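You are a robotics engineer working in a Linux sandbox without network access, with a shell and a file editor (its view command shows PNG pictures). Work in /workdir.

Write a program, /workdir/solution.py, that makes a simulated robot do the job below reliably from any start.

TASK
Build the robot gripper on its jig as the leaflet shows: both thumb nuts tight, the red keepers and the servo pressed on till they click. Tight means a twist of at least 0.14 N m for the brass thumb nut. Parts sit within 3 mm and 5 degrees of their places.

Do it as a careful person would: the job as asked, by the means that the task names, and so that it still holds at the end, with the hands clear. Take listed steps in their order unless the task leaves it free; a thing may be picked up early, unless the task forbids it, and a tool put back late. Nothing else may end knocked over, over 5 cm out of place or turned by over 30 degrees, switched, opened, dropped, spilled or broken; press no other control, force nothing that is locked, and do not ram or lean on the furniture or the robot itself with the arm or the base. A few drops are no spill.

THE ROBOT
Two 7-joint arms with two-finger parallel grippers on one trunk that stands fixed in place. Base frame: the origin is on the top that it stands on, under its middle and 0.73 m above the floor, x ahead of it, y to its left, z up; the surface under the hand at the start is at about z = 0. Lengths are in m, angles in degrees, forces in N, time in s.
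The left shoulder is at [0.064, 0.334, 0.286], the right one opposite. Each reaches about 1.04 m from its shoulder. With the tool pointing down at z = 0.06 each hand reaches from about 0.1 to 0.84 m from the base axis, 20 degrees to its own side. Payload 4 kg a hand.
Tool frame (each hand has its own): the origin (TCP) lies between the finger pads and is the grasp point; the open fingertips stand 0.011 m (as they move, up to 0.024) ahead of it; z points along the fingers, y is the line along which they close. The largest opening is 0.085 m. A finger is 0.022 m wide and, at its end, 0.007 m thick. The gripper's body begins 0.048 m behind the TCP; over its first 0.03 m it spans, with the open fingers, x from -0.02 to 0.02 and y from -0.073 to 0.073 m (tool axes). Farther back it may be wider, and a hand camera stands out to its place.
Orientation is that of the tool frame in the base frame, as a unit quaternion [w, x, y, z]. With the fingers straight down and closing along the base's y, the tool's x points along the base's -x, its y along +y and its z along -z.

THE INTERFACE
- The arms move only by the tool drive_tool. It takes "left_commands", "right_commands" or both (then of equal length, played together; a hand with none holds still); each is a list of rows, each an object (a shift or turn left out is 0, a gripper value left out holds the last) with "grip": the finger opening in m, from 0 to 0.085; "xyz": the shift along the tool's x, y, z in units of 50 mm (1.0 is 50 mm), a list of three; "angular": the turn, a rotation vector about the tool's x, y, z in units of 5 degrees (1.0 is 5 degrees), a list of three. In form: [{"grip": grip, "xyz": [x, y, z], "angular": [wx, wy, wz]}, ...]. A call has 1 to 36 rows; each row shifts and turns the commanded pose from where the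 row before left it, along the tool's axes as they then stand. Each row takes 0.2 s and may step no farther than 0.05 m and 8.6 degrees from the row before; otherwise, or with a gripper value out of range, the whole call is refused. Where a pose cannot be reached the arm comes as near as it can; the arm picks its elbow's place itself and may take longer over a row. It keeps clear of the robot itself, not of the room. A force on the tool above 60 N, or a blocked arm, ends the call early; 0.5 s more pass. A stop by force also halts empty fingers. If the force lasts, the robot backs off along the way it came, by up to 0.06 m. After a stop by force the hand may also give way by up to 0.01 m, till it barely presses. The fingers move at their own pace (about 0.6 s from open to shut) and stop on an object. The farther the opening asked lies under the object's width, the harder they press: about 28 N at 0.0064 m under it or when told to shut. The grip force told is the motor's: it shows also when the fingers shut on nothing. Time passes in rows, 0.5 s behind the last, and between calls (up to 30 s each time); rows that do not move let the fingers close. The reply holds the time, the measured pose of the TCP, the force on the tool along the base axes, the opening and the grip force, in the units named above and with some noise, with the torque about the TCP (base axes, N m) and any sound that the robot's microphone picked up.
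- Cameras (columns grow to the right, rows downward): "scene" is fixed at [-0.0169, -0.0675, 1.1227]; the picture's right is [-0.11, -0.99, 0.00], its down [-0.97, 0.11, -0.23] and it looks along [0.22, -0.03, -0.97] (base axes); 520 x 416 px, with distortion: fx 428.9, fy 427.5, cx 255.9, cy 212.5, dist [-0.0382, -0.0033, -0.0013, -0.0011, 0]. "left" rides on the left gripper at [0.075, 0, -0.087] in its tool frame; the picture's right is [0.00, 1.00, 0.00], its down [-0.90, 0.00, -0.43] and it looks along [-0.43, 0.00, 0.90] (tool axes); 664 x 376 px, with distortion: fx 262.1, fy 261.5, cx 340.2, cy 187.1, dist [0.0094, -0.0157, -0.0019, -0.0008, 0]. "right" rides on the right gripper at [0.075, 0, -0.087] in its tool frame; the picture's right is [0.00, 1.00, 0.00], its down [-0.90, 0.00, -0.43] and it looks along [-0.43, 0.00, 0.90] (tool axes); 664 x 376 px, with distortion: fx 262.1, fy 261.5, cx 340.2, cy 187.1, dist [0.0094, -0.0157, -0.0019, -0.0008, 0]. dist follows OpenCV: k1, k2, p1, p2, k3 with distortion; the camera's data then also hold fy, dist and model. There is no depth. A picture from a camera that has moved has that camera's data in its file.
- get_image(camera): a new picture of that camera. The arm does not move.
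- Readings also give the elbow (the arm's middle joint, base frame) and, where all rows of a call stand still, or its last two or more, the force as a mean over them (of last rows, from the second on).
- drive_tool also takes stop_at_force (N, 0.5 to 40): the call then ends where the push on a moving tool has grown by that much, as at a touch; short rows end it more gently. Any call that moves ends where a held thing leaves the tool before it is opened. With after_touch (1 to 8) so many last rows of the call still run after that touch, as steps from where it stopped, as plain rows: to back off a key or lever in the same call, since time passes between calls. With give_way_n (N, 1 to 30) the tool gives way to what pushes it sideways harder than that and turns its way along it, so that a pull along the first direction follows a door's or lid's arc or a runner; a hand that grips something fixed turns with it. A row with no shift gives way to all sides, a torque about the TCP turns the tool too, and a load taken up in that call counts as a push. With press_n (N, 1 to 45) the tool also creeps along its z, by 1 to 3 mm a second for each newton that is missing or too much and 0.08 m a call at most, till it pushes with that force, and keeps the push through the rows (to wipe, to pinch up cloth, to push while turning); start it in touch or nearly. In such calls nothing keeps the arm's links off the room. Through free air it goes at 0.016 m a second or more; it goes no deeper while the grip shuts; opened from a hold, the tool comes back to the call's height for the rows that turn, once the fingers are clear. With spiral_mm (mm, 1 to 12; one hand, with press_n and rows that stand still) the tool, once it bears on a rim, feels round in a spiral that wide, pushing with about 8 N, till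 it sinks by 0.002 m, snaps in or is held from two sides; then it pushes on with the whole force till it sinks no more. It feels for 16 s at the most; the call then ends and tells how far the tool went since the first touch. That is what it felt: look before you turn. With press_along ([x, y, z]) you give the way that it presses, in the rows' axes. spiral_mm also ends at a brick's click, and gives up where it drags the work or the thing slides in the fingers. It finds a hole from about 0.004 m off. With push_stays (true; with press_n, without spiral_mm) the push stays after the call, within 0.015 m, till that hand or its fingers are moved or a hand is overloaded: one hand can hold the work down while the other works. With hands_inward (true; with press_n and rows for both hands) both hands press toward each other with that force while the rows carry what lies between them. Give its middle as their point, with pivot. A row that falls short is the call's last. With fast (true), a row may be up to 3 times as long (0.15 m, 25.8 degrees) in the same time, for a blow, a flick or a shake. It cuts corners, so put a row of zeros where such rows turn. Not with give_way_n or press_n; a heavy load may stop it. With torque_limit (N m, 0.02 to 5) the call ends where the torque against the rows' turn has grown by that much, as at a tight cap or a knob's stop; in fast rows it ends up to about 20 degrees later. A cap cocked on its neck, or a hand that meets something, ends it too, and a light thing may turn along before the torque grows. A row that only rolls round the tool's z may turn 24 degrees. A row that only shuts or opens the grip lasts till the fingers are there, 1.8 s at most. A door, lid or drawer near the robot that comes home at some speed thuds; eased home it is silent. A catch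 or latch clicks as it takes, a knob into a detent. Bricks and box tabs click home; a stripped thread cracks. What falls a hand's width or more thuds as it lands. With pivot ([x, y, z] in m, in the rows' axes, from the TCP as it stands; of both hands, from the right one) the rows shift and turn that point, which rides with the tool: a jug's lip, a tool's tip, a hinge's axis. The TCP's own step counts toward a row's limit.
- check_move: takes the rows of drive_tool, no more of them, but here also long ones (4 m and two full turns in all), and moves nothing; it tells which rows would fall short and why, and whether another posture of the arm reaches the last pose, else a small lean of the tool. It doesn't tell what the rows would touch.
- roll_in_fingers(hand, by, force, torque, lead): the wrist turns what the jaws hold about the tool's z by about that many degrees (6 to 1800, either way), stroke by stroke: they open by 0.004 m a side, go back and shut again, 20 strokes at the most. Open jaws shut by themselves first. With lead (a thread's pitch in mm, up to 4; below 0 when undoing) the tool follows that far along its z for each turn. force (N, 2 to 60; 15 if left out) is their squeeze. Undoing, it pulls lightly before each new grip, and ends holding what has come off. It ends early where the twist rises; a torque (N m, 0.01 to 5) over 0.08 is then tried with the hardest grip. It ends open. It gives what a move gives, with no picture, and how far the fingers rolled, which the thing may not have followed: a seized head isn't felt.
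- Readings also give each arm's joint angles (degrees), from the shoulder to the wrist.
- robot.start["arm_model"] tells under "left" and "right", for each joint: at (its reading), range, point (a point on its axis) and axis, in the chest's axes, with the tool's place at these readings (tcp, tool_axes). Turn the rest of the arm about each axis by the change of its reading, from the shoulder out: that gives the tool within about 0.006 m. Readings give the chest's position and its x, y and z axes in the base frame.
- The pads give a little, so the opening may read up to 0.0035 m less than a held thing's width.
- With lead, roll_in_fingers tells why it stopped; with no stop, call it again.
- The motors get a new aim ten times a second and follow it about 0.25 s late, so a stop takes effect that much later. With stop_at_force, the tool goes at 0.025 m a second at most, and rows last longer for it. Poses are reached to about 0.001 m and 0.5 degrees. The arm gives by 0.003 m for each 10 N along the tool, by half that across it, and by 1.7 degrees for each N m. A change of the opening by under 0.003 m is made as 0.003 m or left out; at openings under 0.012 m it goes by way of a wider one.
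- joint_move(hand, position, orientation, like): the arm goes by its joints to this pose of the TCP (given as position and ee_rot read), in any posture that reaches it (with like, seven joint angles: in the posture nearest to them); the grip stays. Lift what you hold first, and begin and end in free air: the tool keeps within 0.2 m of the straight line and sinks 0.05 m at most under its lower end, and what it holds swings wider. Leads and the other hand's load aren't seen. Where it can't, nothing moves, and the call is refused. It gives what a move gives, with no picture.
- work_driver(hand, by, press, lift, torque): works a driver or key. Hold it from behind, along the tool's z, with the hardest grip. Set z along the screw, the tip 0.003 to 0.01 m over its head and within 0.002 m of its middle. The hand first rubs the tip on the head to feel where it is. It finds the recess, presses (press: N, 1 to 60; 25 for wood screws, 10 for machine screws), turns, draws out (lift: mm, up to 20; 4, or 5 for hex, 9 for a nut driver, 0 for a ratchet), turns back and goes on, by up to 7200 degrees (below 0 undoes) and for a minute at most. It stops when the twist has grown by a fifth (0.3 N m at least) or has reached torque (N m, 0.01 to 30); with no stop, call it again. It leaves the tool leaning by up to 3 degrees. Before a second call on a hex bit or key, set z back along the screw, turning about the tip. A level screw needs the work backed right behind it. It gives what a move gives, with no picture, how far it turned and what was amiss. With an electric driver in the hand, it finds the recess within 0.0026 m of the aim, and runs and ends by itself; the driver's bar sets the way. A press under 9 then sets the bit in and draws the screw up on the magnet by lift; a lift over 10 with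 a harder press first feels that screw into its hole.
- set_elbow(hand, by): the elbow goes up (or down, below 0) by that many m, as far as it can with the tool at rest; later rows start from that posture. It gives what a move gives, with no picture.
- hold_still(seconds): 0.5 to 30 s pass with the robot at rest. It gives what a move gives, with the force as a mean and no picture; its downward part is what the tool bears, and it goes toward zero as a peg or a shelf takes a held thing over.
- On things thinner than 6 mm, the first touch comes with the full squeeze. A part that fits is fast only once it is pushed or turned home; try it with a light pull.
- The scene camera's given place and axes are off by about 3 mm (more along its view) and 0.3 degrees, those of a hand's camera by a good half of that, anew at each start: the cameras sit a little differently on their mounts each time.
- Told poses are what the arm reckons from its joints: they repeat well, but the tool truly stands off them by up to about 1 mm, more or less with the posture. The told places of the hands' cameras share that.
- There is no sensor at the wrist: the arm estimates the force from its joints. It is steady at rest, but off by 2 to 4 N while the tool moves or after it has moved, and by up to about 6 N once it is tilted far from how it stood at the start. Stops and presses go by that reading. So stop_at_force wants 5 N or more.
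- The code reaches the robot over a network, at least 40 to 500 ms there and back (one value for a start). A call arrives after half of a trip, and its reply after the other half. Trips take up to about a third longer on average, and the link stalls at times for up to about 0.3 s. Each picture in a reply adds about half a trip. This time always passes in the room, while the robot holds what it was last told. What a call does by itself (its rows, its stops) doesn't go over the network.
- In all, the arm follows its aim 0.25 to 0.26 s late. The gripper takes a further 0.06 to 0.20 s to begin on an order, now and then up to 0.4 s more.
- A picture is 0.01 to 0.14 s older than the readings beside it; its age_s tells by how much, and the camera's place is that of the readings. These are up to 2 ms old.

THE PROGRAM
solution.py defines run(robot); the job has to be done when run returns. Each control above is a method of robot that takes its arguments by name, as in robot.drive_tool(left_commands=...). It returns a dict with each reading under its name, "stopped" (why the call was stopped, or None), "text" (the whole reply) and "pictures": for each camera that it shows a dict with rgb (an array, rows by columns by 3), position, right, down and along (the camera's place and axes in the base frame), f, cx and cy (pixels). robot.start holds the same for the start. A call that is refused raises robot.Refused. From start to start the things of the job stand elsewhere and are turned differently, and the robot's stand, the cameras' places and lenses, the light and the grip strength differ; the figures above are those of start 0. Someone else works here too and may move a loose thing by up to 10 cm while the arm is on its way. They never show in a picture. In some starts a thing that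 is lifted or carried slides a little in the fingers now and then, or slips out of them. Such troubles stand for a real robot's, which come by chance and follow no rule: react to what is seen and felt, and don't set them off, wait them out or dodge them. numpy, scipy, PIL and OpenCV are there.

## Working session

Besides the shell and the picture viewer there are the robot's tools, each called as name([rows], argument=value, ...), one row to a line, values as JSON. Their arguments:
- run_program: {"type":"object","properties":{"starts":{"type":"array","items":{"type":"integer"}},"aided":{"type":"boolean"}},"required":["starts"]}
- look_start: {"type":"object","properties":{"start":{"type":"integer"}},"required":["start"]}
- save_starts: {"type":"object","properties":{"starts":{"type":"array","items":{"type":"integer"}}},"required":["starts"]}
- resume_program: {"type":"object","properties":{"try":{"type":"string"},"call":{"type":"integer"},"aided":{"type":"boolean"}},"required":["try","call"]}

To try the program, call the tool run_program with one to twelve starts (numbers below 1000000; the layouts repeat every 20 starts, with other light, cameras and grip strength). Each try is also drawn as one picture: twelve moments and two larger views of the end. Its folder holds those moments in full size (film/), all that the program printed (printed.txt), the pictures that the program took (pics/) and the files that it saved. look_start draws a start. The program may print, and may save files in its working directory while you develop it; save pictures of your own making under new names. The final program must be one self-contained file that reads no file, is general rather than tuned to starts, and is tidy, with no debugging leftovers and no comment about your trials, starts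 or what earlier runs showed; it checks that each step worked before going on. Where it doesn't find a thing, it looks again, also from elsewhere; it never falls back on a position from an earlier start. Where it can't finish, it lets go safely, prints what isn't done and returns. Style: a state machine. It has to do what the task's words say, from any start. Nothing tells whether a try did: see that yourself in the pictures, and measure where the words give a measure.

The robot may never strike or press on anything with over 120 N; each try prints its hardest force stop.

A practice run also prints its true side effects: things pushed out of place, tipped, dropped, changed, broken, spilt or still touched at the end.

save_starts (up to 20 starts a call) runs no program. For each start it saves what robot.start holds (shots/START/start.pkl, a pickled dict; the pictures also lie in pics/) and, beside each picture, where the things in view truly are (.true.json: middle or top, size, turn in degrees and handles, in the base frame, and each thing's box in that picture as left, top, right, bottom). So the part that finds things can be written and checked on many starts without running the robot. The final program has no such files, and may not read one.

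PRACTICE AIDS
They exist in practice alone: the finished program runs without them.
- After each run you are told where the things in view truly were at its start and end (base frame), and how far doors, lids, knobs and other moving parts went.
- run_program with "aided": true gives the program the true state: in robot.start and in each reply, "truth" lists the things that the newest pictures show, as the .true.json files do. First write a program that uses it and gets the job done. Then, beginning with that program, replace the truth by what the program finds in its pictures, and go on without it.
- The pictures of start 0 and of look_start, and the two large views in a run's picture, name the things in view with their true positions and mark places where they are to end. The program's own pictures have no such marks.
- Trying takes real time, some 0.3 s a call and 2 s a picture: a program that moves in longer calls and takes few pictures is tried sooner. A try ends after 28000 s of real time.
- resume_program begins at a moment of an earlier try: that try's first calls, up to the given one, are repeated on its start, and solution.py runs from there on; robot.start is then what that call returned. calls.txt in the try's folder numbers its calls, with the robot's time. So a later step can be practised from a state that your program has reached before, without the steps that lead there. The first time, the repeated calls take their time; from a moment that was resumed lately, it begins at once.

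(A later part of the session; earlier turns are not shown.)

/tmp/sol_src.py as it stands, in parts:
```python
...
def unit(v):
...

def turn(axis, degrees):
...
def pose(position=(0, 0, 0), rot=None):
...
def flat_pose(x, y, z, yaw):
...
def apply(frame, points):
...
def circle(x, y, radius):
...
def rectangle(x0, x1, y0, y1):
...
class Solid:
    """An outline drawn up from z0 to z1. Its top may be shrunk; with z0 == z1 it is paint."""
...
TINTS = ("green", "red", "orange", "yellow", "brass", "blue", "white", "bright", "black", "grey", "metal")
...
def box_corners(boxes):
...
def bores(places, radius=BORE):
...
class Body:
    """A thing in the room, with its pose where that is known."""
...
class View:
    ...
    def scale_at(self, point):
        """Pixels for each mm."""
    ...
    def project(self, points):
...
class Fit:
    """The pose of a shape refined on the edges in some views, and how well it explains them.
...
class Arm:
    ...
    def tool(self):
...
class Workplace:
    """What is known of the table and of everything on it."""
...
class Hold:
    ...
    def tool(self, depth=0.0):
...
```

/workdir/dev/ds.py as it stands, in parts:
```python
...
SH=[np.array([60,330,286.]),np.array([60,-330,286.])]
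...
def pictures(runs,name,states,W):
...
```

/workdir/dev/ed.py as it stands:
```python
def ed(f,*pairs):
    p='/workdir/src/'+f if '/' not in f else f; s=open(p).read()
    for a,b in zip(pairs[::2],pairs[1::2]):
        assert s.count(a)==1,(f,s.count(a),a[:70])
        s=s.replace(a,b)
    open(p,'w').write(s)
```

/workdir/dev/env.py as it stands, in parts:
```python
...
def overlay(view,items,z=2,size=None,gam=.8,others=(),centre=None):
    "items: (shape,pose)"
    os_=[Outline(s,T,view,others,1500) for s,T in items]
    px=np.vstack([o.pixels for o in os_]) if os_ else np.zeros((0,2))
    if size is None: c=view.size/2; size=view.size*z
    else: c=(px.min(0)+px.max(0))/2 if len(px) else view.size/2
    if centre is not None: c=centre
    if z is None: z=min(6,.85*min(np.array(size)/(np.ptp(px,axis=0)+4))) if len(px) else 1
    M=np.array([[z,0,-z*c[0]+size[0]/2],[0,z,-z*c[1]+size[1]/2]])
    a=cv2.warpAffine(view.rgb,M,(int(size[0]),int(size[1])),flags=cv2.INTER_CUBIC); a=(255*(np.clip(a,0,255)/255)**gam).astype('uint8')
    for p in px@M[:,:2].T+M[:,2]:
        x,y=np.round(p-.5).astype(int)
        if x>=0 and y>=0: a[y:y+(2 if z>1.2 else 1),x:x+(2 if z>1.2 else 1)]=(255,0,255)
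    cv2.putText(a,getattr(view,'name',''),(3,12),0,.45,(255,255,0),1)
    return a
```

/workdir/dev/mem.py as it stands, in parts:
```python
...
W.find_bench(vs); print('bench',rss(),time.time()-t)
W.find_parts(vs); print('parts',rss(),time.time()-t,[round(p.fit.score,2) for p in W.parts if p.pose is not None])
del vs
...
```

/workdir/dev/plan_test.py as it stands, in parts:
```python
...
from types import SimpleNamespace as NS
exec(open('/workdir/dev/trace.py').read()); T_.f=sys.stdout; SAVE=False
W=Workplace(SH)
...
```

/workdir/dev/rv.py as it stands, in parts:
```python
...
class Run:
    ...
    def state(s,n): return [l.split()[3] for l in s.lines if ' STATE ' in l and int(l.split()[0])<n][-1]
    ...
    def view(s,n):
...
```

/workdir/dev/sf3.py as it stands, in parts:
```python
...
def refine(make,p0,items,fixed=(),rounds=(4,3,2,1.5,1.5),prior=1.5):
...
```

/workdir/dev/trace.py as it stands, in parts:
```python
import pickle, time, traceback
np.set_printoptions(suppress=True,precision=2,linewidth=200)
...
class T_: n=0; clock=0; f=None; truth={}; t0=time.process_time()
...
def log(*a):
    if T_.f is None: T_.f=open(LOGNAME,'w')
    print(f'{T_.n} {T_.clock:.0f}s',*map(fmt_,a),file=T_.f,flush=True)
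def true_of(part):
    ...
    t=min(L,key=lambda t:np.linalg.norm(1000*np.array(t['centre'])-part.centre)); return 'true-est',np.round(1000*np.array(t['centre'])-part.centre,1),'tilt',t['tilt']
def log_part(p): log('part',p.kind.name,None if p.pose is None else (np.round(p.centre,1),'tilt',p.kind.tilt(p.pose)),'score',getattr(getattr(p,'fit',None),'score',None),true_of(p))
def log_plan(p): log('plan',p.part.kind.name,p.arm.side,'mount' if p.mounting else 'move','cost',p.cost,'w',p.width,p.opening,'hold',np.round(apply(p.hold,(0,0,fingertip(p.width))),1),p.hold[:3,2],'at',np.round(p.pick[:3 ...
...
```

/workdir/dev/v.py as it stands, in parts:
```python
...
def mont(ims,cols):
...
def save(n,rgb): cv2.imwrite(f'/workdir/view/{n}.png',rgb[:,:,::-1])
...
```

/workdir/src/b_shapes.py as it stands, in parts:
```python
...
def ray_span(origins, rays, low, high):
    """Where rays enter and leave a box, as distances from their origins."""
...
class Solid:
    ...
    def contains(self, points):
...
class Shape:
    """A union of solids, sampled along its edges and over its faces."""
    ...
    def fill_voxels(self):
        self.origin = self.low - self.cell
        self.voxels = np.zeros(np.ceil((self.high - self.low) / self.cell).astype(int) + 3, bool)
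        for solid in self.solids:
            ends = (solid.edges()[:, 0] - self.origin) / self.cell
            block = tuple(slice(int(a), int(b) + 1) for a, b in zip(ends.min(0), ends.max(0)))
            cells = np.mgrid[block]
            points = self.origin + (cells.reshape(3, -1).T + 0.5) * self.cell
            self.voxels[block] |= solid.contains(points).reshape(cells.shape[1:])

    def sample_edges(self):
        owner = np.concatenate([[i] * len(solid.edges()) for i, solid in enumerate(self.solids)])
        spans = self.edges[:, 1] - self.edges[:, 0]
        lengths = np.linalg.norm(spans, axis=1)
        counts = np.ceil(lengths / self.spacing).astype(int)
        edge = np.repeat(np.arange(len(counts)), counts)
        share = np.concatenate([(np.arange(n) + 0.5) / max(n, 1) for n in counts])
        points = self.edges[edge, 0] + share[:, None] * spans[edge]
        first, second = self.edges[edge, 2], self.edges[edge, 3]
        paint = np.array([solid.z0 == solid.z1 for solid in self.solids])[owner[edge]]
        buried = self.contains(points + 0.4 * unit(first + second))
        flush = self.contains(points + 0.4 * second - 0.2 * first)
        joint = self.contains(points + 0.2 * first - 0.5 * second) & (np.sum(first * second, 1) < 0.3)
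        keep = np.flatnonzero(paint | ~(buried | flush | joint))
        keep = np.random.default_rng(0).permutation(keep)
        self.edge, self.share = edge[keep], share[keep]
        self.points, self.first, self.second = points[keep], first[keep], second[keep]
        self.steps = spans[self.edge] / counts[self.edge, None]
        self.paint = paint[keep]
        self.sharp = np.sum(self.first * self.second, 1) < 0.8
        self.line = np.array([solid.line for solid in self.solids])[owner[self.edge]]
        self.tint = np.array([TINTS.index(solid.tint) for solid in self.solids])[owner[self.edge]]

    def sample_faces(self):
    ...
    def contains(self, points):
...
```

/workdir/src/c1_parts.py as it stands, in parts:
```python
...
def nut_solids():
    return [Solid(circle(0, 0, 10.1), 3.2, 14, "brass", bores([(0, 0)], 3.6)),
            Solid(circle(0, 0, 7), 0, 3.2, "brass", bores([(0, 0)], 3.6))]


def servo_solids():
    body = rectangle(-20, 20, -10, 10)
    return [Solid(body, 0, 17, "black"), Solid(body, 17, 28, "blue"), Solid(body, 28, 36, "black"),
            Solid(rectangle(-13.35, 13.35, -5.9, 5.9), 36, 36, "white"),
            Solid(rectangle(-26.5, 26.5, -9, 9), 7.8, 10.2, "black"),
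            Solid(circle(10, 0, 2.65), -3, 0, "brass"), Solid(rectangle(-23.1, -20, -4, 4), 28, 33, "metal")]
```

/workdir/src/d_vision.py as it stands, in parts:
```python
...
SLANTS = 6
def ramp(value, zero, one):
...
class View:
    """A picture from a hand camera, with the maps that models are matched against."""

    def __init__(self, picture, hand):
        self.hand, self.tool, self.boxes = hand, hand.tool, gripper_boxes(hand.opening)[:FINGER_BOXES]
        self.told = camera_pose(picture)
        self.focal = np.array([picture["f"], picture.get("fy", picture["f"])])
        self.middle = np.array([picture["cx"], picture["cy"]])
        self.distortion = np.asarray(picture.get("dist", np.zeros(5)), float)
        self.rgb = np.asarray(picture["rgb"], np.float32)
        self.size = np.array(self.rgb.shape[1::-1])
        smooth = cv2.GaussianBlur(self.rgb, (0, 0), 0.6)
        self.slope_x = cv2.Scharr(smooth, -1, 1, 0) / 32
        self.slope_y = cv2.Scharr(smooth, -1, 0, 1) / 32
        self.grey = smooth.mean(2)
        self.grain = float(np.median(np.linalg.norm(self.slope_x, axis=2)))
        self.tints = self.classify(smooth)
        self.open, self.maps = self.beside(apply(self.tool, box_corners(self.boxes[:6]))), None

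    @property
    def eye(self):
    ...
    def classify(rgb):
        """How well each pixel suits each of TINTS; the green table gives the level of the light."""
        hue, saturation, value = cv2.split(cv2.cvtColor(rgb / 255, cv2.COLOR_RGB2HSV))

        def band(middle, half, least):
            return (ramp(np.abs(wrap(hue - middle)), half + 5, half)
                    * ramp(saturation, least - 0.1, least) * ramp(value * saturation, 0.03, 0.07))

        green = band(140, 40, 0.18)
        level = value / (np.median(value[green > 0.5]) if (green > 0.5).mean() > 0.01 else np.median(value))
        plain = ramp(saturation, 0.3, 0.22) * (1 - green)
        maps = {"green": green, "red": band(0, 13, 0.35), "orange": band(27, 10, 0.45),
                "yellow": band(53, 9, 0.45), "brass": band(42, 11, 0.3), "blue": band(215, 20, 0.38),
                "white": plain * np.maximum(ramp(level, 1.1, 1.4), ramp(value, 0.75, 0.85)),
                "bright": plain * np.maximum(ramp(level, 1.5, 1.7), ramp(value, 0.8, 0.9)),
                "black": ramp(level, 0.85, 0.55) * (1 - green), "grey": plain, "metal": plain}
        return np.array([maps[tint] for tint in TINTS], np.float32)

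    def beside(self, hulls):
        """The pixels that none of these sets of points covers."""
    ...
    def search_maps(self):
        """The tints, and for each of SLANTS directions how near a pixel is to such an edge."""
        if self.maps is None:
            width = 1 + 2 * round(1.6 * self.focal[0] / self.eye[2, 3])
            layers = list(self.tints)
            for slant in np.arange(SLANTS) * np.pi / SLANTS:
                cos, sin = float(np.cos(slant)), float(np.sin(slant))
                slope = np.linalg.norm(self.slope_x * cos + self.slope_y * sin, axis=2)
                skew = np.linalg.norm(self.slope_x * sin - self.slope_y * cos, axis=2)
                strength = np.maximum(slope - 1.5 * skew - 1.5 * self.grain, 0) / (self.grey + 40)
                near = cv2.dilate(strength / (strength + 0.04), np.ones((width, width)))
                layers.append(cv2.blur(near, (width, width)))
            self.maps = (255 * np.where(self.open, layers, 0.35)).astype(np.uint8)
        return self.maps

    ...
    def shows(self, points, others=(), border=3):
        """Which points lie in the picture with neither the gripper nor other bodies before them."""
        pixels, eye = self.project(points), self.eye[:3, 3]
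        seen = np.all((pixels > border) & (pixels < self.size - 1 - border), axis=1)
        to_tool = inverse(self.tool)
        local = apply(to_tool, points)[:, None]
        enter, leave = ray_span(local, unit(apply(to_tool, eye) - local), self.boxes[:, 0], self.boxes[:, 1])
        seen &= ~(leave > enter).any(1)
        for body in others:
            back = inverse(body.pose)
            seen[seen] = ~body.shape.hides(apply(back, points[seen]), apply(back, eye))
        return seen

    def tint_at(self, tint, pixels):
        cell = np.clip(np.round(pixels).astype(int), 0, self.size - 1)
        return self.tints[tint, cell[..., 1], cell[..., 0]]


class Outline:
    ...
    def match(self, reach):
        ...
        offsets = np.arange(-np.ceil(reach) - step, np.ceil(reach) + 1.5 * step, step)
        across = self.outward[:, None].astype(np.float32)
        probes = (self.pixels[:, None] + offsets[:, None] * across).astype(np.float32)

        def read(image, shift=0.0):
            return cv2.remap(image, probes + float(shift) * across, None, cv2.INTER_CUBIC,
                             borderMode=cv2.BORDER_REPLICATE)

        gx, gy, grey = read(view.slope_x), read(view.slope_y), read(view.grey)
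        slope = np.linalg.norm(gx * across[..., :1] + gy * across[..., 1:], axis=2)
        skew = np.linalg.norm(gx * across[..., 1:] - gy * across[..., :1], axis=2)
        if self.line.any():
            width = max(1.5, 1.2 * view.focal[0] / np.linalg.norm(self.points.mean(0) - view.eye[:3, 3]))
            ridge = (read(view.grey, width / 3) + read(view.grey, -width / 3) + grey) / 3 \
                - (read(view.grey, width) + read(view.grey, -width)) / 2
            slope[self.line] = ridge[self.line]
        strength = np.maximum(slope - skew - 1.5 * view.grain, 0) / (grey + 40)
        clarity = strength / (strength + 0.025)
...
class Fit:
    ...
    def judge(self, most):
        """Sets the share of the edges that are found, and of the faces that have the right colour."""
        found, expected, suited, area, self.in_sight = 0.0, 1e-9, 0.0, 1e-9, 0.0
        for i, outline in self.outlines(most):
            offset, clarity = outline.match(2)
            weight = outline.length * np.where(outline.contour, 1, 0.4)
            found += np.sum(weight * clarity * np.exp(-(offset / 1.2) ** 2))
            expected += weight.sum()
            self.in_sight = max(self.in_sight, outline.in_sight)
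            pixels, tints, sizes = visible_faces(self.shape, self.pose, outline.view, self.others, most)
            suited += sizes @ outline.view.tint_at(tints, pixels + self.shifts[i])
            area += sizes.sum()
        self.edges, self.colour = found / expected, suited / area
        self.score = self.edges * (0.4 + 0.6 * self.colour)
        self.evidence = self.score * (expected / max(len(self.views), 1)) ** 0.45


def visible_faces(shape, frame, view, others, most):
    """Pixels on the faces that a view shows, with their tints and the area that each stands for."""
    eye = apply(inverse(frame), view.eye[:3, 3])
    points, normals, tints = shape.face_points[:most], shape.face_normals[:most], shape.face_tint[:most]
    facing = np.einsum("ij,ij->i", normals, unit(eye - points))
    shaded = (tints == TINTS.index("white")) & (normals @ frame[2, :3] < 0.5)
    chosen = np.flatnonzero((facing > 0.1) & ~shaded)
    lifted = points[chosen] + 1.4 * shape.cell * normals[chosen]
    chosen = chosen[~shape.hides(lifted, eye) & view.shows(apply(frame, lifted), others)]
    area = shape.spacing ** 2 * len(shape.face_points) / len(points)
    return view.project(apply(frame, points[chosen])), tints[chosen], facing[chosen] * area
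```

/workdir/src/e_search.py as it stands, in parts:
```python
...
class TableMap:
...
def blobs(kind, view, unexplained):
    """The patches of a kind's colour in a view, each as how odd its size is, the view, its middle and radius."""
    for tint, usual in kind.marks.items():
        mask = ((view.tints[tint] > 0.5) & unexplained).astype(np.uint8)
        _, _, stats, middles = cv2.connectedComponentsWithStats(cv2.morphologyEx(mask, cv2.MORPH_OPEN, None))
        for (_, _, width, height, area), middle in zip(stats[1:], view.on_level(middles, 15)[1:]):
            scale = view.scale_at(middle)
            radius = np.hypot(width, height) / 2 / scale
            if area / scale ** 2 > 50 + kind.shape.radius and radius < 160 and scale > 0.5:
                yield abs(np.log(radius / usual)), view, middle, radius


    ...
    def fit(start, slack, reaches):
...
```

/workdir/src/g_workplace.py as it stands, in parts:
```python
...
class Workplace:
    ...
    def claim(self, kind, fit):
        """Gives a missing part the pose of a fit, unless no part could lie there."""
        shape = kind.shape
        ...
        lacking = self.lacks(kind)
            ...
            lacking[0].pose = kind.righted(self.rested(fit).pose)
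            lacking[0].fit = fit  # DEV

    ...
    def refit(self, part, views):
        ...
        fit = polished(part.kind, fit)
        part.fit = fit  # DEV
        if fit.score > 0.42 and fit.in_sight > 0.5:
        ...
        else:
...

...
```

```bash
cd /workdir/dev; python3 - <<'E'
from ed import ed
ed('d_vision.py',
'''        self.rgb = np.asarray(picture["rgb"], np.float32)
        self.size = np.array(self.rgb.shape[1::-1])
        smooth = cv2.GaussianBlur(self.rgb, (0, 0), 0.6)
        self.slope_x = cv2.Scharr(smooth, -1, 1, 0) / 32
        self.slope_y = cv2.Scharr(smooth, -1, 0, 1) / 32
        self.grey = smooth.mean(2)
        self.grain = float(np.median(np.linalg.norm(self.slope_x, axis=2)))
        self.tints = self.classify(smooth)
        self.open, self.maps = self.beside(apply(self.tool, box_corners(self.boxes[:6]))), None
''','''        self.rgb = picture["rgb"]  # DEV
        smooth = cv2.GaussianBlur(np.asarray(picture["rgb"], np.float32), (0, 0), 0.6)
        self.size, self.grey = np.array(smooth.shape[1::-1]), smooth.mean(2)
        self.slopes = [np.rint(cv2.Scharr(smooth, -1, *order) / 32 / self.SLOPE_UNIT).astype(np.int16)
                       for order in ((1, 0), (0, 1))]
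        self.grain = float(np.median(np.linalg.norm(self.slopes[0] * self.SLOPE_UNIT, axis=2)))
        self.open = self.beside(apply(self.tool, box_corners(self.boxes[:6])))
        self.maps, self.searched = np.zeros((len(TINTS) + SLANTS, *self.grey.shape), np.uint8), False
        for layer, tint in zip(self.maps, self.classify(smooth)):
            layer[:] = np.where(self.open, 255 * tint, 90)
''',
'''    """A picture from a hand camera, with the maps that models are matched against."""
''','''    """A picture from a hand camera, with the maps that models are matched against."""
    SLOPE_UNIT = np.float32(0.01)
''',
'''        return np.array([maps[tint] for tint in TINTS], np.float32)''','''        return [maps[tint] for tint in TINTS]''',
'''        if self.maps is None:
            width = 1 + 2 * round(1.6 * self.focal[0] / self.eye[2, 3])
            layers = list(self.tints)
            for slant in np.arange(SLANTS) * np.pi / SLANTS:
                cos, sin = float(np.cos(slant)), float(np.sin(slant))
                slope = np.linalg.norm(self.slope_x * cos + self.slope_y * sin, axis=2)
                skew = np.linalg.norm(self.slope_x * sin - self.slope_y * cos, axis=2)
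''','''        if not self.searched:
            self.searched, width = True, 1 + 2 * round(1.6 * self.focal[0] / self.eye[2, 3])
            gx, gy = (slope * self.SLOPE_UNIT for slope in self.slopes)
            for layer, slant in zip(self.maps[len(TINTS):], np.arange(SLANTS) * np.pi / SLANTS):
                cos, sin = float(np.cos(slant)), float(np.sin(slant))
                slope, skew = np.linalg.norm(gx * cos + gy * sin, axis=2), np.linalg.norm(gx * sin - gy * cos, axis=2)
''',
'''                layers.append(cv2.blur(near, (width, width)))
            self.maps = (255 * np.where(self.open, layers, 0.35)).astype(np.uint8)
''','''                layer[:] = np.where(self.open, 255 * cv2.blur(near, (width, width)), 90)
''',
'''        local = apply(to_tool, points)[:, None]
        enter, leave = ray_span(local, unit(apply(to_tool, eye) - local), self.boxes[:, 0], self.boxes[:, 1])
        seen &= ~(leave > enter).any(1)
''','''        local = apply(to_tool, points[seen])[:, None]
        enter, leave = ray_span(local, unit(apply(to_tool, eye) - local), self.boxes[:, 0], self.boxes[:, 1])
        seen[seen] = ~(leave > enter).any(1)
''',
'''        return self.tints[tint, cell[..., 1], cell[..., 0]]''','''        return self.maps[tint, cell[..., 1], cell[..., 0]] / 255''',
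'''        gx, gy, grey = read(view.slope_x), read(view.slope_y), read(view.grey)
''','''        grey, (gx, gy) = read(view.grey), (read(slope) * view.SLOPE_UNIT for slope in view.slopes)
''')
ed('e_search.py','view.tints[tint] > 0.5','view.maps[tint] > 127')
ed('b_shapes.py','''            block = tuple(slice(int(a), int(b) + 1) for a, b in zip(ends.min(0), ends.max(0)))
            cells = np.mgrid[block]
            points = self.origin + (cells.reshape(3, -1).T + 0.5) * self.cell
            self.voxels[block] |= solid.contains(points).reshape(cells.shape[1:])
''','''            (x0, y0, z0), (x1, y1, z1) = ends.min(0).astype(int), ends.max(0).astype(int) + 1
            for x in range(x0, x1, 40):
                block = np.s_[x:min(x + 40, x1), y0:y1, z0:z1]
                cells = np.mgrid[block]
                points = self.origin + (cells.reshape(3, -1).T + 0.5) * self.cell
                self.voxels[block] |= solid.contains(points).reshape(cells.shape[1:])
''')
ed('g_workplace.py','lacking[0].fit = fit  # DEV','lacking[0].score = fit.score  # DEV','part.fit = fit  # DEV','part.score = fit.score  # DEV')
ed('/workdir/dev/trace.py',"getattr(getattr(p,'fit',None),'score',None)","getattr(p,'score',None)","print(f'{T_.n} {T_.clock:.0f}s',*map(fmt_,a),file=T_.f,flush=True)","print(f'{T_.n} {T_.clock:.0f}s',*map(fmt_,a),*([time.strftime('%H:%M'),resource.getrusage(0).ru_maxrss//1024] if a[-1:]==('choose',) else []),file=T_.f,flush=True)".replace("a[-1:]==('choose',)","a[0]=='STATE' and a[1]=='choose'"),"import pickle, time, traceback","import pickle, time, traceback, resource")
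E
sed -i 's/p.fit.score/p.score/g' mem.py det3.py; sed -i "/v.tints=/d" sf3.py; sed -i 's/cv2.warpAffine(view.rgb,/cv2.warpAffine(np.float32(view.rgb),/' env.py; python3 - < mem.py; python3 -c "import numpy; print(numpy.__version__)"
```

```text
import (91, 43, 91)
W (122, 71, 130) 0.7806379795074463
run (123, 72, 130)
views (240, 185, 248) 1.580608606338501
bench (253, 194, 273) 5.64634370803833
parts (247, 187, 273) 30.699153184890747 [np.float64(0.72), np.float64(0.79), np.float64(0.71), np.float64(0.79), np.float64(0.87), np.float64(0.61), np.float64(0.65), np.float64(0.77), np.float64(0.84), np.float64(0.81), np.float64(0.59), np.float64(0.71), np.float64(0.62), np.float64(0.64)]
del (230, 170, 273)
asm (231, 171, 273) 31.222606897354126
2.3.5
```

```bash
cd /workdir/dev; python3 - <<'E'
from sf3 import *
W=Workplace(SH); items=[]; part=W.parts[-2]; ims=[]
for v in pictures(['016_start0','016_start1','016_start13','016_start17'],'thumb nut',('approach','grasp','align','inspect'),W):
    t=v.t
    if t is None: continue
    c=1000*np.array(t['centre'])
    if np.linalg.norm(c-v.tool[:3,3])>110: continue
    v.name+=v.state[:3]+str(t['tilt'])
    ims.append(overlay(v,[],4*1.9/v.scale_at(c),(200,200),.8,centre=v.project(c)))
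print(len(ims))
save('a',mont(ims[:42],7))
E
```

```text
50
```

View /workdir/view/a.png

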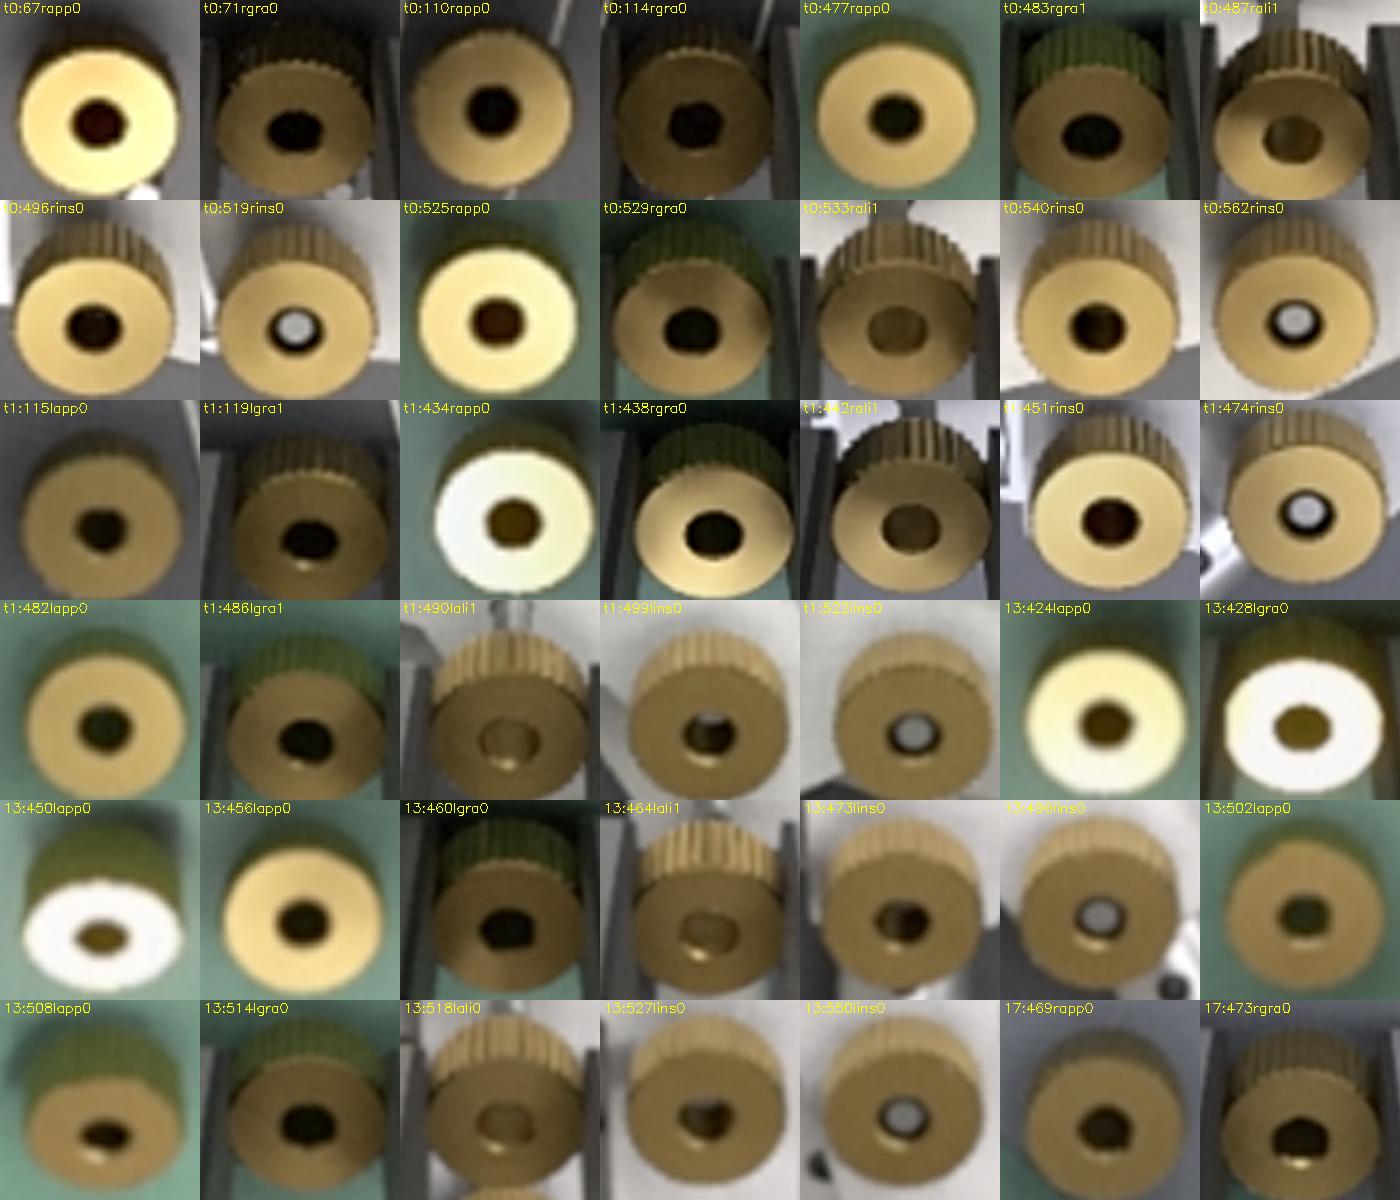

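```bash
cd /workdir/dev; python3 - <<'E'
from ed import ed
ed('d_vision.py','''        maps = {"green": green, "red": band(0, 13, 0.35), "orange": band(27, 10, 0.45),
                "yellow": band(53, 9, 0.45), "brass": band(42, 11, 0.3), "blue": band(215, 20, 0.38),
''','''        glare = ramp(rgb[..., :2].min(2), 215, 240)
        maps = {"green": green, "red": band(0, 13, 0.35), "orange": band(27, 10, 0.45), "yellow": band(53, 9, 0.45),
                "brass": np.maximum(band(42, 11, 0.3), glare), "blue": band(215, 20, 0.38),
''',
'''    shaded = (tints == TINTS.index("white")) & (normals @ frame[2, :3] < 0.5)
    chosen = np.flatnonzero((facing > 0.1) & ~shaded)
''','''    mirroring = np.isin(tints, [TINTS.index(tint) for tint in ("white", "brass", "metal")])
    chosen = np.flatnonzero((facing > 0.1) & ~(mirroring & (normals @ frame[2, :3] < 0.5)))
''')
E
python3 - <<'E'
from sf3 import *
W=Workplace(SH); items=[]; part=W.parts[-2]
for v in pictures(['016_start0','016_start1','016_start13','016_start17'],'thumb nut',('approach','grasp','align','inspect'),W):
    t=v.t
    if t is None: continue
    c=1000*np.array(t['centre'])
    if np.linalg.norm(c-v.tool[:3,3])>110 or t['tilt']>1: continue
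    items.append([v,pose(c-part.shape.centre),(3,3,.2,.01,.01,.01)])
def nut(p): return [Solid(circle(0,0,p.R),p.z0,p.z1,'brass',bores([(0,0)],p.r)),Solid(circle(0,0,7),0,p.z0,'brass',bores([(0,0)],3.6))]
p,sh=refine(nut,dict(R=10.1,z0=3.2,z1=14,r=3.6),items,fixed=('z1',))
save('a',mont([overlay(v,[(sh,T)],None,(200,200),.7) for v,T,_ in items[:28]],7))
E
```

```text
edges [0.78 0.52 0.72 0.55 0.82 0.66 0.73 0.79 0.71 0.79 0.69 0.69 0.75 0.68 0.8  0.63 0.82 0.82 0.74 0.78 0.76 0.83 0.7  0.59 0.75 0.76 0.78 0.77 0.69 0.83 0.7
 0.61 0.67 0.75 0.78 0.56 0.64 0.61 0.76 0.82 0.79 0.62 0.78 0.77 0.7  0.71 0.71 0.5  0.76 0.8 ]
   R=10.00,z0=3.27,r=3.61
```

View /workdir/view/a.png

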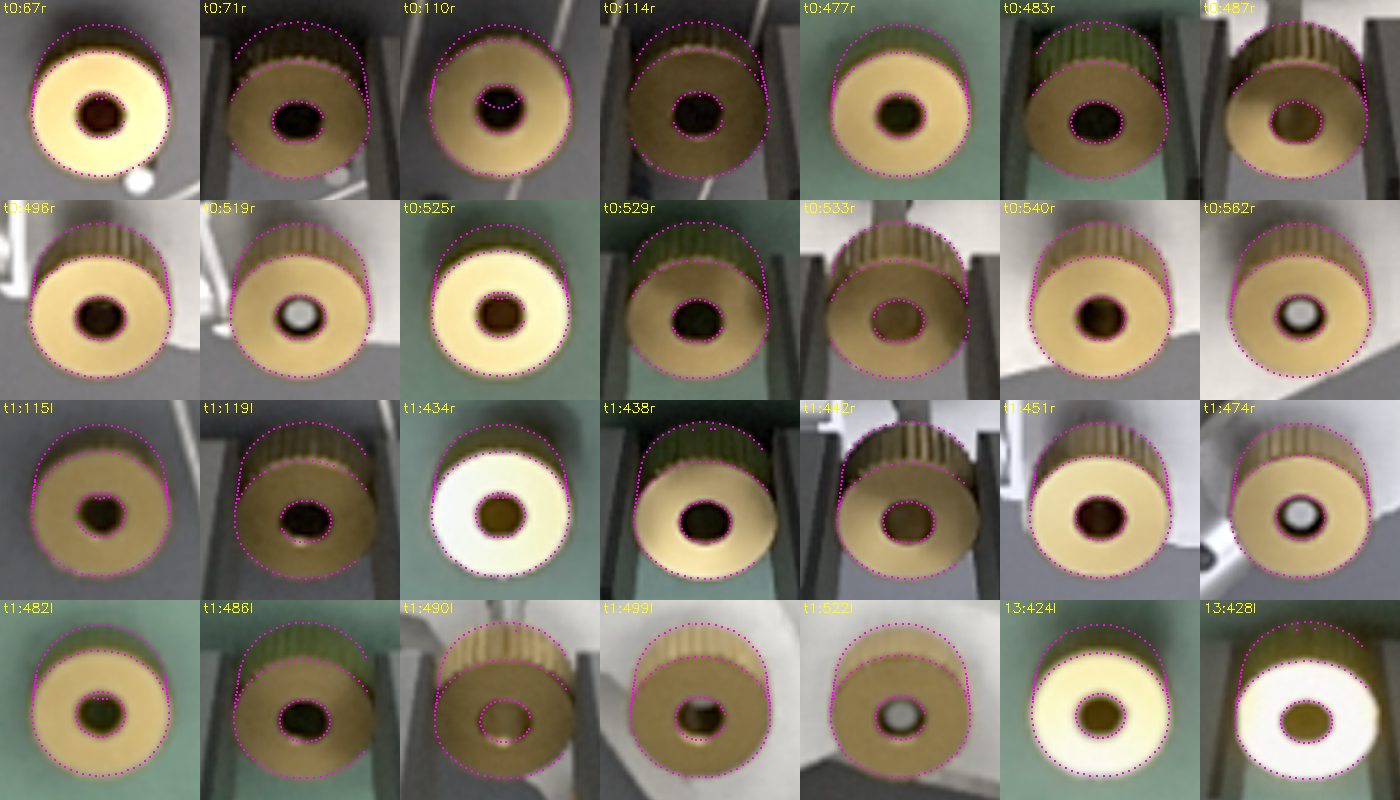

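```bash
cd /workdir/dev; python3 - <<'E'
from ed import ed
ed('c1_parts.py','circle(0, 0, 10.1), 3.2, 14','circle(0, 0, 10), 3.2, 14',
'''    body = rectangle(-20, 20, -10, 10)
    return [Solid(body, 0, 17, "black"), Solid(body, 17, 28, "blue"), Solid(body, 28, 36, "black"),
            Solid(rectangle(-13.35, 13.35, -5.9, 5.9), 36, 36, "white"),
            Solid(rectangle(-26.5, 26.5, -9, 9), 7.8, 10.2, "black"),
            Solid(circle(10, 0, 2.65), -3, 0, "brass"), Solid(rectangle(-23.1, -20, -4, 4), 28, 33, "metal")]
''','''    """The servo; its plug, which comes last, is all that tells one end from the other when seen from above."""
    body = rectangle(-19.35, 19.35, -9.9, 9.9)
    return [Solid(body, 0, 17, "black"), Solid(body, 17, 28, "blue"), Solid(body, 28, 36.2, "black"),
            Solid(rectangle(-13.15, 13.15, -5.65, 5.65), 36.2, 36.2, "white"),
            Solid(rectangle(-26.6, 26.6, -9, 9), 8.8, 10.6, "black"),
            Solid(circle(10, 0, 2.65), -3, 0, "brass"), Solid(rectangle(-23, -19.35, -4, 4), 28.5, 33.3, "white")]
''')
E
python3 - <<'E'
from sf3 import *
W=Workplace(SH); items=[]; part=W.parts[-1]; ims=[]
for v in pictures(['016_start0','016_start1','016_start13','016_start17'],'servo',('approach','grasp','align','inspect'),W):
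    t=v.t
    if t is None or t['tilt']>20: continue
    c=1000*np.array(t['centre'])
    if np.linalg.norm(c-v.tool[:3,3])>140: continue
    rot=turn(Z,t['yaw']+180)@turn(Y,-6.6*(t['tilt'] in(6,7))); T=pose(c-rot@part.shape.centre,rot)
    f=Fit(part.shape,T,[v],slack=(3,3,1,3,3,3)); v.name+=f'{v.state[:3]} {f.score:.2f}'
    ims.append(overlay(v,[(part.shape,f.pose)],None,(280,280),.6))
    if len(ims)==25: break
save('a',mont(ims,5))
E
```

```text
(no output)
```

View /workdir/view/a.png

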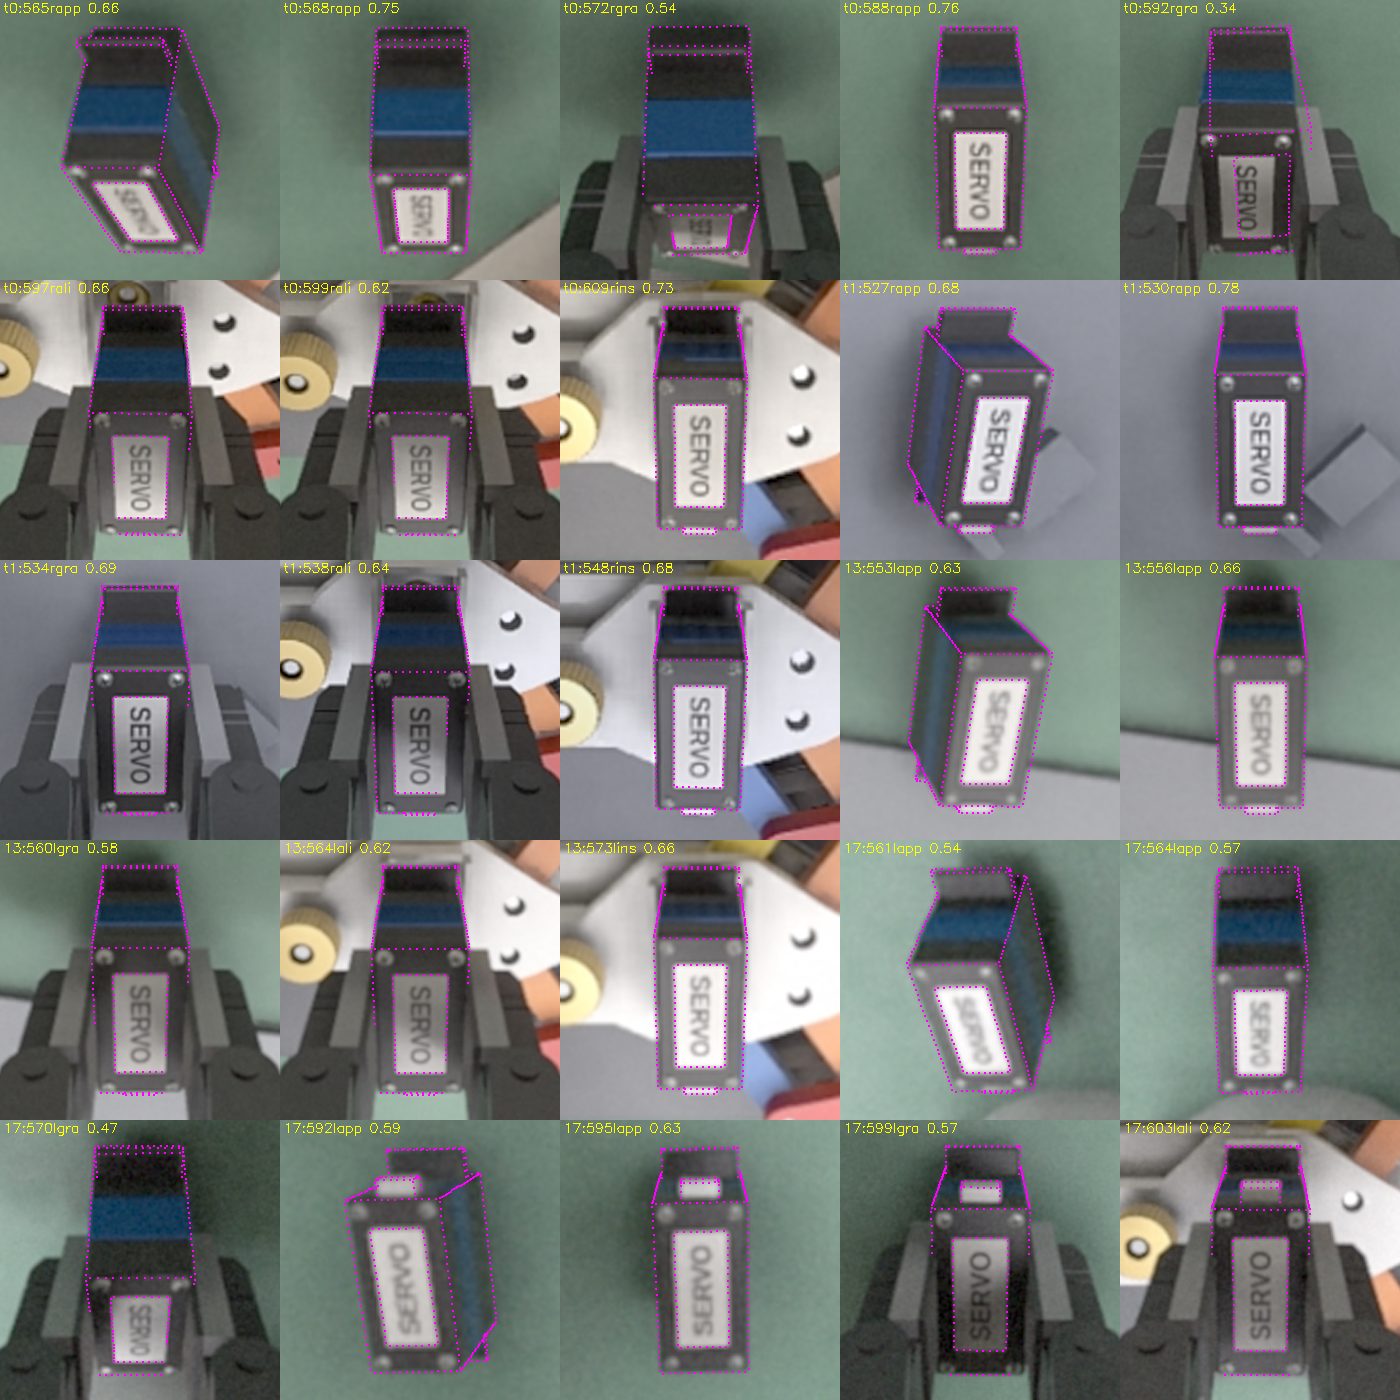

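```bash
cd /workdir/dev; python3 - <<'E'
from ed import ed
ed('b_shapes.py','''        joint = self.contains(points + 0.2 * first - 0.5 * second) & (np.sum(first * second, 1) < 0.3)
''','''        joint = np.any([solid.contains(points + 0.2 * first - 0.5 * second) & (tints == TINTS.index(solid.tint))
                        for solid in self.solids], axis=0) & (np.sum(first * second, 1) < 0.3)
''','''        buried = self.contains(''','''        tints = np.array([TINTS.index(solid.tint) for solid in self.solids])[owner[edge]]
        buried = self.contains(''','''        self.paint = paint[keep]
''','''        self.paint, self.tint = paint[keep], tints[keep]
''','''        self.tint = np.array([TINTS.index(solid.tint) for solid in self.solids])[owner[self.edge]]
''','')
ed('d_vision.py','''        self.edges, self.colour = found / expected, suited / area
''','''        self.length, self.edges, self.colour = expected, found / expected, suited / area
''')
E
python3 - <<'E'
from sf3 import *
W=Workplace(SH); items=[]; part=W.parts[-1]; ims=[]; key=Shape(part.shape.solids[-1:],.5,.7)
for v in pictures(['016_start0','016_start1','016_start13','016_start17'],'servo',('approach','grasp','align','inspect'),W):
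    t=v.t
    if t is None or t['tilt']>20: continue
    c=1000*np.array(t['centre'])
    if np.linalg.norm(c-v.tool[:3,3])>140: continue
    rot=turn(Z,t['yaw']+180)@turn(Y,-6.6*(t['tilt'] in(6,7))); T=pose(c-rot@part.shape.centre,rot)
    f=Fit(part.shape,T,[v],slack=(3,3,1,3,3,3)); o=''
    for a in(0,180):
        P=f.pose@flat_pose(0,0,0,a); k=Fit(key,P,[v],[Body(part.shape,P)],(.5,.5,.5,.01,.01,.01),None,(2,)); o+=f' | e{k.edges:.2f} c{k.colour:.2f} L{k.length:.0f}'
    print(v.name,v.state,f'{f.score:.2f}',o)
    if f.score>.5 and t['tilt'] in(0,6,7): items.append([v,T,(3,3,.3,.3,.3,3)])
    if v.name.startswith('17:6') and v.n>640: break
def servo(p):
    b=rectangle(-p.L,p.L,-p.W,p.W)
    return [Solid(b,0,p.b0,'black'),Solid(b,p.b0,p.b1,'blue'),Solid(b,p.b1,p.H,'black'),Solid(rectangle(-p.lx,p.lx,-p.ly,p.ly),p.H,p.H,'white'),
      Solid(rectangle(-p.tl,p.tl,-p.tw,p.tw),p.t0,p.t1,'black'),Solid(circle(10,0,2.65),-3,0,'brass'),Solid(rectangle(p.cx,-p.L,-p.cw,p.cw),p.c0,p.c1,'white')]
p,sh=refine(servo,dict(L=19.35,W=9.9,b0=17,b1=28,H=36.1,lx=13.15,ly=5.65,tl=26.6,tw=9,t0=8.8,t1=10.6,cx=-23,cw=4,c0=28.5,c1=33.3),items,fixed=('H',))
E
```

```text
t0:565r approach 0.64  | e0.00 c0.00 L0 | e0.28 c0.00 L33
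t0:568r approach 0.70  | e0.00 c0.00 L0 | e0.38 c0.00 L30
t0:572r grasp 0.52  | e0.00 c0.00 L0 | e0.30 c0.00 L55
t0:588r approach 0.69  | e0.65 c0.00 L15 | e0.07 c0.00 L35
t0:592r grasp 0.57  | e0.87 c0.00 L15 | e0.17 c0.00 L56
t0:597r align 0.54  | e0.83 c0.00 L18 | e0.12 c0.00 L56
t0:599r align 0.53  | e0.83 c0.00 L18 | e0.14 c0.00 L56
t0:609r inspect 0.64  | e0.80 c0.72 L17 | e0.16 c0.00 L38
t1:527r approach 0.64  | e0.61 c0.44 L18 | e0.30 c0.00 L32
t1:530r approach 0.70  | e0.74 c0.09 L16 | e0.32 c0.00 L33
t1:534r grasp 0.57  | e0.81 c0.00 L18 | e0.14 c0.00 L50
t1:538r align 0.50  | e0.87 c0.00 L17 | e0.11 c0.00 L53
t1:548r inspect 0.63  | e0.80 c0.67 L17 | e0.16 c0.00 L39
13:553l approach 0.57  | e0.57 c1.00 L18 | e0.15 c0.00 L33
13:556l approach 0.58  | e0.68 c1.00 L16 | e0.28 c0.00 L35
13:560l grasp 0.52  | e0.83 c0.00 L18 | e0.14 c0.00 L54
13:564l align 0.55  | e0.75 c0.00 L18 | e0.15 c0.00 L53
13:573l inspect 0.61  | e0.79 c0.84 L18 | e0.14 c0.00 L38
17:561l approach 0.48  | e0.63 c0.00 L13 | e0.13 c0.00 L33
17:564l approach 0.56  | e0.70 c0.00 L12 | e0.12 c0.00 L37
17:570l grasp 0.45  | e0.00 c0.00 L0 | e0.01 c0.00 L60
17:592l approach 0.54  | e0.59 c0.27 L32 | e0.00 c0.00 L19
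17:595l approach 0.56  | e0.76 c0.59 L30 | e0.01 c0.00 L18
17:599l grasp 0.50  | e0.83 c0.52 L50 | e0.00 c0.00 L24
17:603l align 0.53  | e0.71 c0.00 L50 | e0.02 c0.00 L24
17:611l inspect 0.60  | e0.71 c0.00 L35 | e0.00 c0.00 L21
17:623l inspect 0.59  | e0.58 c0.00 L37 | e0.00 c0.00 L21
17:635l inspect 0.60  | e0.67 c0.00 L37 | e0.00 c0.00 L21
17:647l inspect 0.62  | e0.60 c0.00 L37 | e0.00 c0.00 L21
edges [0.68 0.78 0.67 0.77 0.73 0.67 0.75 0.72 0.79 0.73 0.74 0.69 0.69 0.64 0.72 0.74 0.63 0.61 0.62 0.74 0.76 0.74 0.75]
   L=19.34,W=9.91,b0=15.78,b1=27.23,lx=13.24,ly=5.65,tl=26.44,tw=8.94,t0=8.83,t1=9.93,cx=-23.71,cw=4.14,c0=29.20?,c1=32.20
```

```bash
cd /workdir/runs; for r in 016_start0 016_start1 016_start13 016_start17; do echo $r; awk '/ plan /{p=$4" "$5} /STATE/{s=$4} /near/{n=$0; getline; split(n,a," "); if (a[6]-a[4]>0.02) print p,s,n,"|",$0}' $r/log.txt | cut -c1-200; done
```

```text
016_start0
thumb nut grasp 71 163s   near 0.47 far 0.51 (4.72 30.73) | 71 163s held 0.47 d [ 0.52 -0.68 -0.22] rot [-0.27 -1.31  0.01] open 20.80
thumb nut grasp 114 236s   near 0.53 far 0.66 (6.36 25.67) | 114 236s held 0.66 d [-5.49 -0.63  2.71] rot [ -1.9  -26.22  -1.11] open 20.80
thumb nut lay_down 122 256s   near 0.46 far 0.54 (2.81 0.64) | 122 256s held 0.54 d [-2.05 -1.88  2.44] rot [-0.05 -0.42 -0.16] open 20.80
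red keeper grasp 432 834s   near 0.69 far 0.72 (0.75 0.70) | 432 834s held 0.69 d [ 0.52 -2.52 -0.35] rot [-0.89 -1.05  1.07] open 14.70
016_start1
yellow gear align 291 505s   near 0.71 far 0.73 (0.62 0.27) | 291 505s held 0.71 d [ 1.19 -1.28  1.37] rot [ 0.44 -4.34 -0.17] open 12.90
red keeper grasp 363 632s   near 0.61 far 0.63 (0.26 0.46) | 363 632s held 0.61 d [-0.33  2.67  0.06] rot [-0.35 -0.97  0.31] open 43.50
thumb nut align 442 762s   near 0.71 far 0.73 (1.01 3.43) | 442 762s held 0.71 d [0.28 0.59 0.4 ] rot [ 0.41 -0.17 -0.02] open 20.70
thumb nut align 490 1024s   near 0.61 far 0.63 (0.30 2.08) | 490 1024s held 0.61 d [-0.11  0.13  0.12] rot [ 0.62 -0.3  -0.02] open 20.70
servo right grasp 534 1270s   near 0.60 far 0.66 (0.31 2.00) | 534 1270s held 0.66 d [-0.37  0.1  -0.04] rot [ 0.13  1.56 -0.05] open 20.10
016_start13
wrist stub grasp 96 233s   near 0.42 far 0.71 (1.51 10.76) | 96 233s held 0.71 d [ 0.57  1.36 -0.59] rot [-12.46   1.13   3.51] open 24.50
orange link grasp 162 357s   near 0.41 far 0.62 (13.97 15.38) | 162 357s held 0.62 d [-9.48 -2.09 11.32] rot [  1.67 -11.67   0.67] open 60.50
orange link lay_down 166 362s   near 0.38 far 0.83 (19.32 20.32) | 166 362s held 0.83 d [ 11.88   3.86 -14.3 ] rot [-0.85 21.37  0.31] open 60.50
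yellow gear grasp 273 543s   near 0.24 far 0.70 (3.36 1.37) | 273 543s held 0.70 d [ 4.22  1.24 -0.5 ] rot [ 0.22  0.1  -0.5 ] open 13.30
wrist stub grasp 320 621s   near 0.36 far 0.40 (0.47 15.32) | 320 621s held 0.36 d [-0.52  1.28  0.21] rot [ 0.19  0.15 -1.37] open 24.10
red keeper align 356 688s   near 0.65 far 0.67 (0.90 0.60) | 356 688s held 0.65 d [ 0.03 -0.01  0.34] rot [ 0.17 -0.3  -0.19] open 15.00
thumb nut grasp 428 822s   near 0.18 far 0.43 (6.29 19.18) | 428 822s held 0.43 d [ 4.28  1.26 -3.34] rot [ 0.15 19.48  0.12] open 20.10
thumb nut grasp 460 870s   near 0.60 far 0.62 (0.81 3.78) | 460 870s held 0.60 d [0.17 0.75 0.47] rot [ 0.11  0.2  -0.04] open 20.10
thumb nut align 518 1180s   near 0.60 far 0.64 (1.91 1.94) | 518 1180s held 0.60 d [-0.11 -0.27  0.15] rot [ 0.16 -0.72 -0.06] open 20.70
016_start17
orange link grasp 146 383s   near 0.57 far 0.69 (9.78 5.54) | 146 383s held 0.69 d [-6.7  -0.5   6.76] rot [-0.82 -6.61 -0.46] open 60.40
orange link lay_down 150 392s   near 0.48 far 0.87 (10.39 5.42) | 150 392s held 0.87 d [ 5.94  1.81 -8.43] rot [0.99 5.64 0.63] open 60.40
orange link grasp 168 425s   near 0.78 far 0.80 (1.36 1.00) | 168 425s held 0.78 d [-0.78  0.98 -0.99] rot [ 0.81  0.   -0.31] open 12.40
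red keeper grasp 393 887s   near 0.73 far 0.75 (1.48 0.72) | 393 887s held 0.73 d [-1.21  1.23 -0.53] rot [ 0.08 -0.04  0.45] open 14.90
red keeper align 425 957s   near 0.59 far 0.62 (1.26 2.39) | 425 957s held 0.59 d [ 0.02  1.1  -0.03] rot [ 0.63  0.02 -0.25] open 14.90
thumb nut grasp 522 1349s   near 0.62 far 0.65 (1.43 1.38) | 522 1349s held 0.62 d [0.26 1.24 0.43] rot [-0.53  0.73  0.02] open 20.80
thumb nut align 526 1360s   near 0.49 far 0.52 (1.19 2.32) | 526 1360s held 0.49 d [-0.65 -1.45 -0.11] rot [-0.82 -0.2   0.08] open 20.80
```

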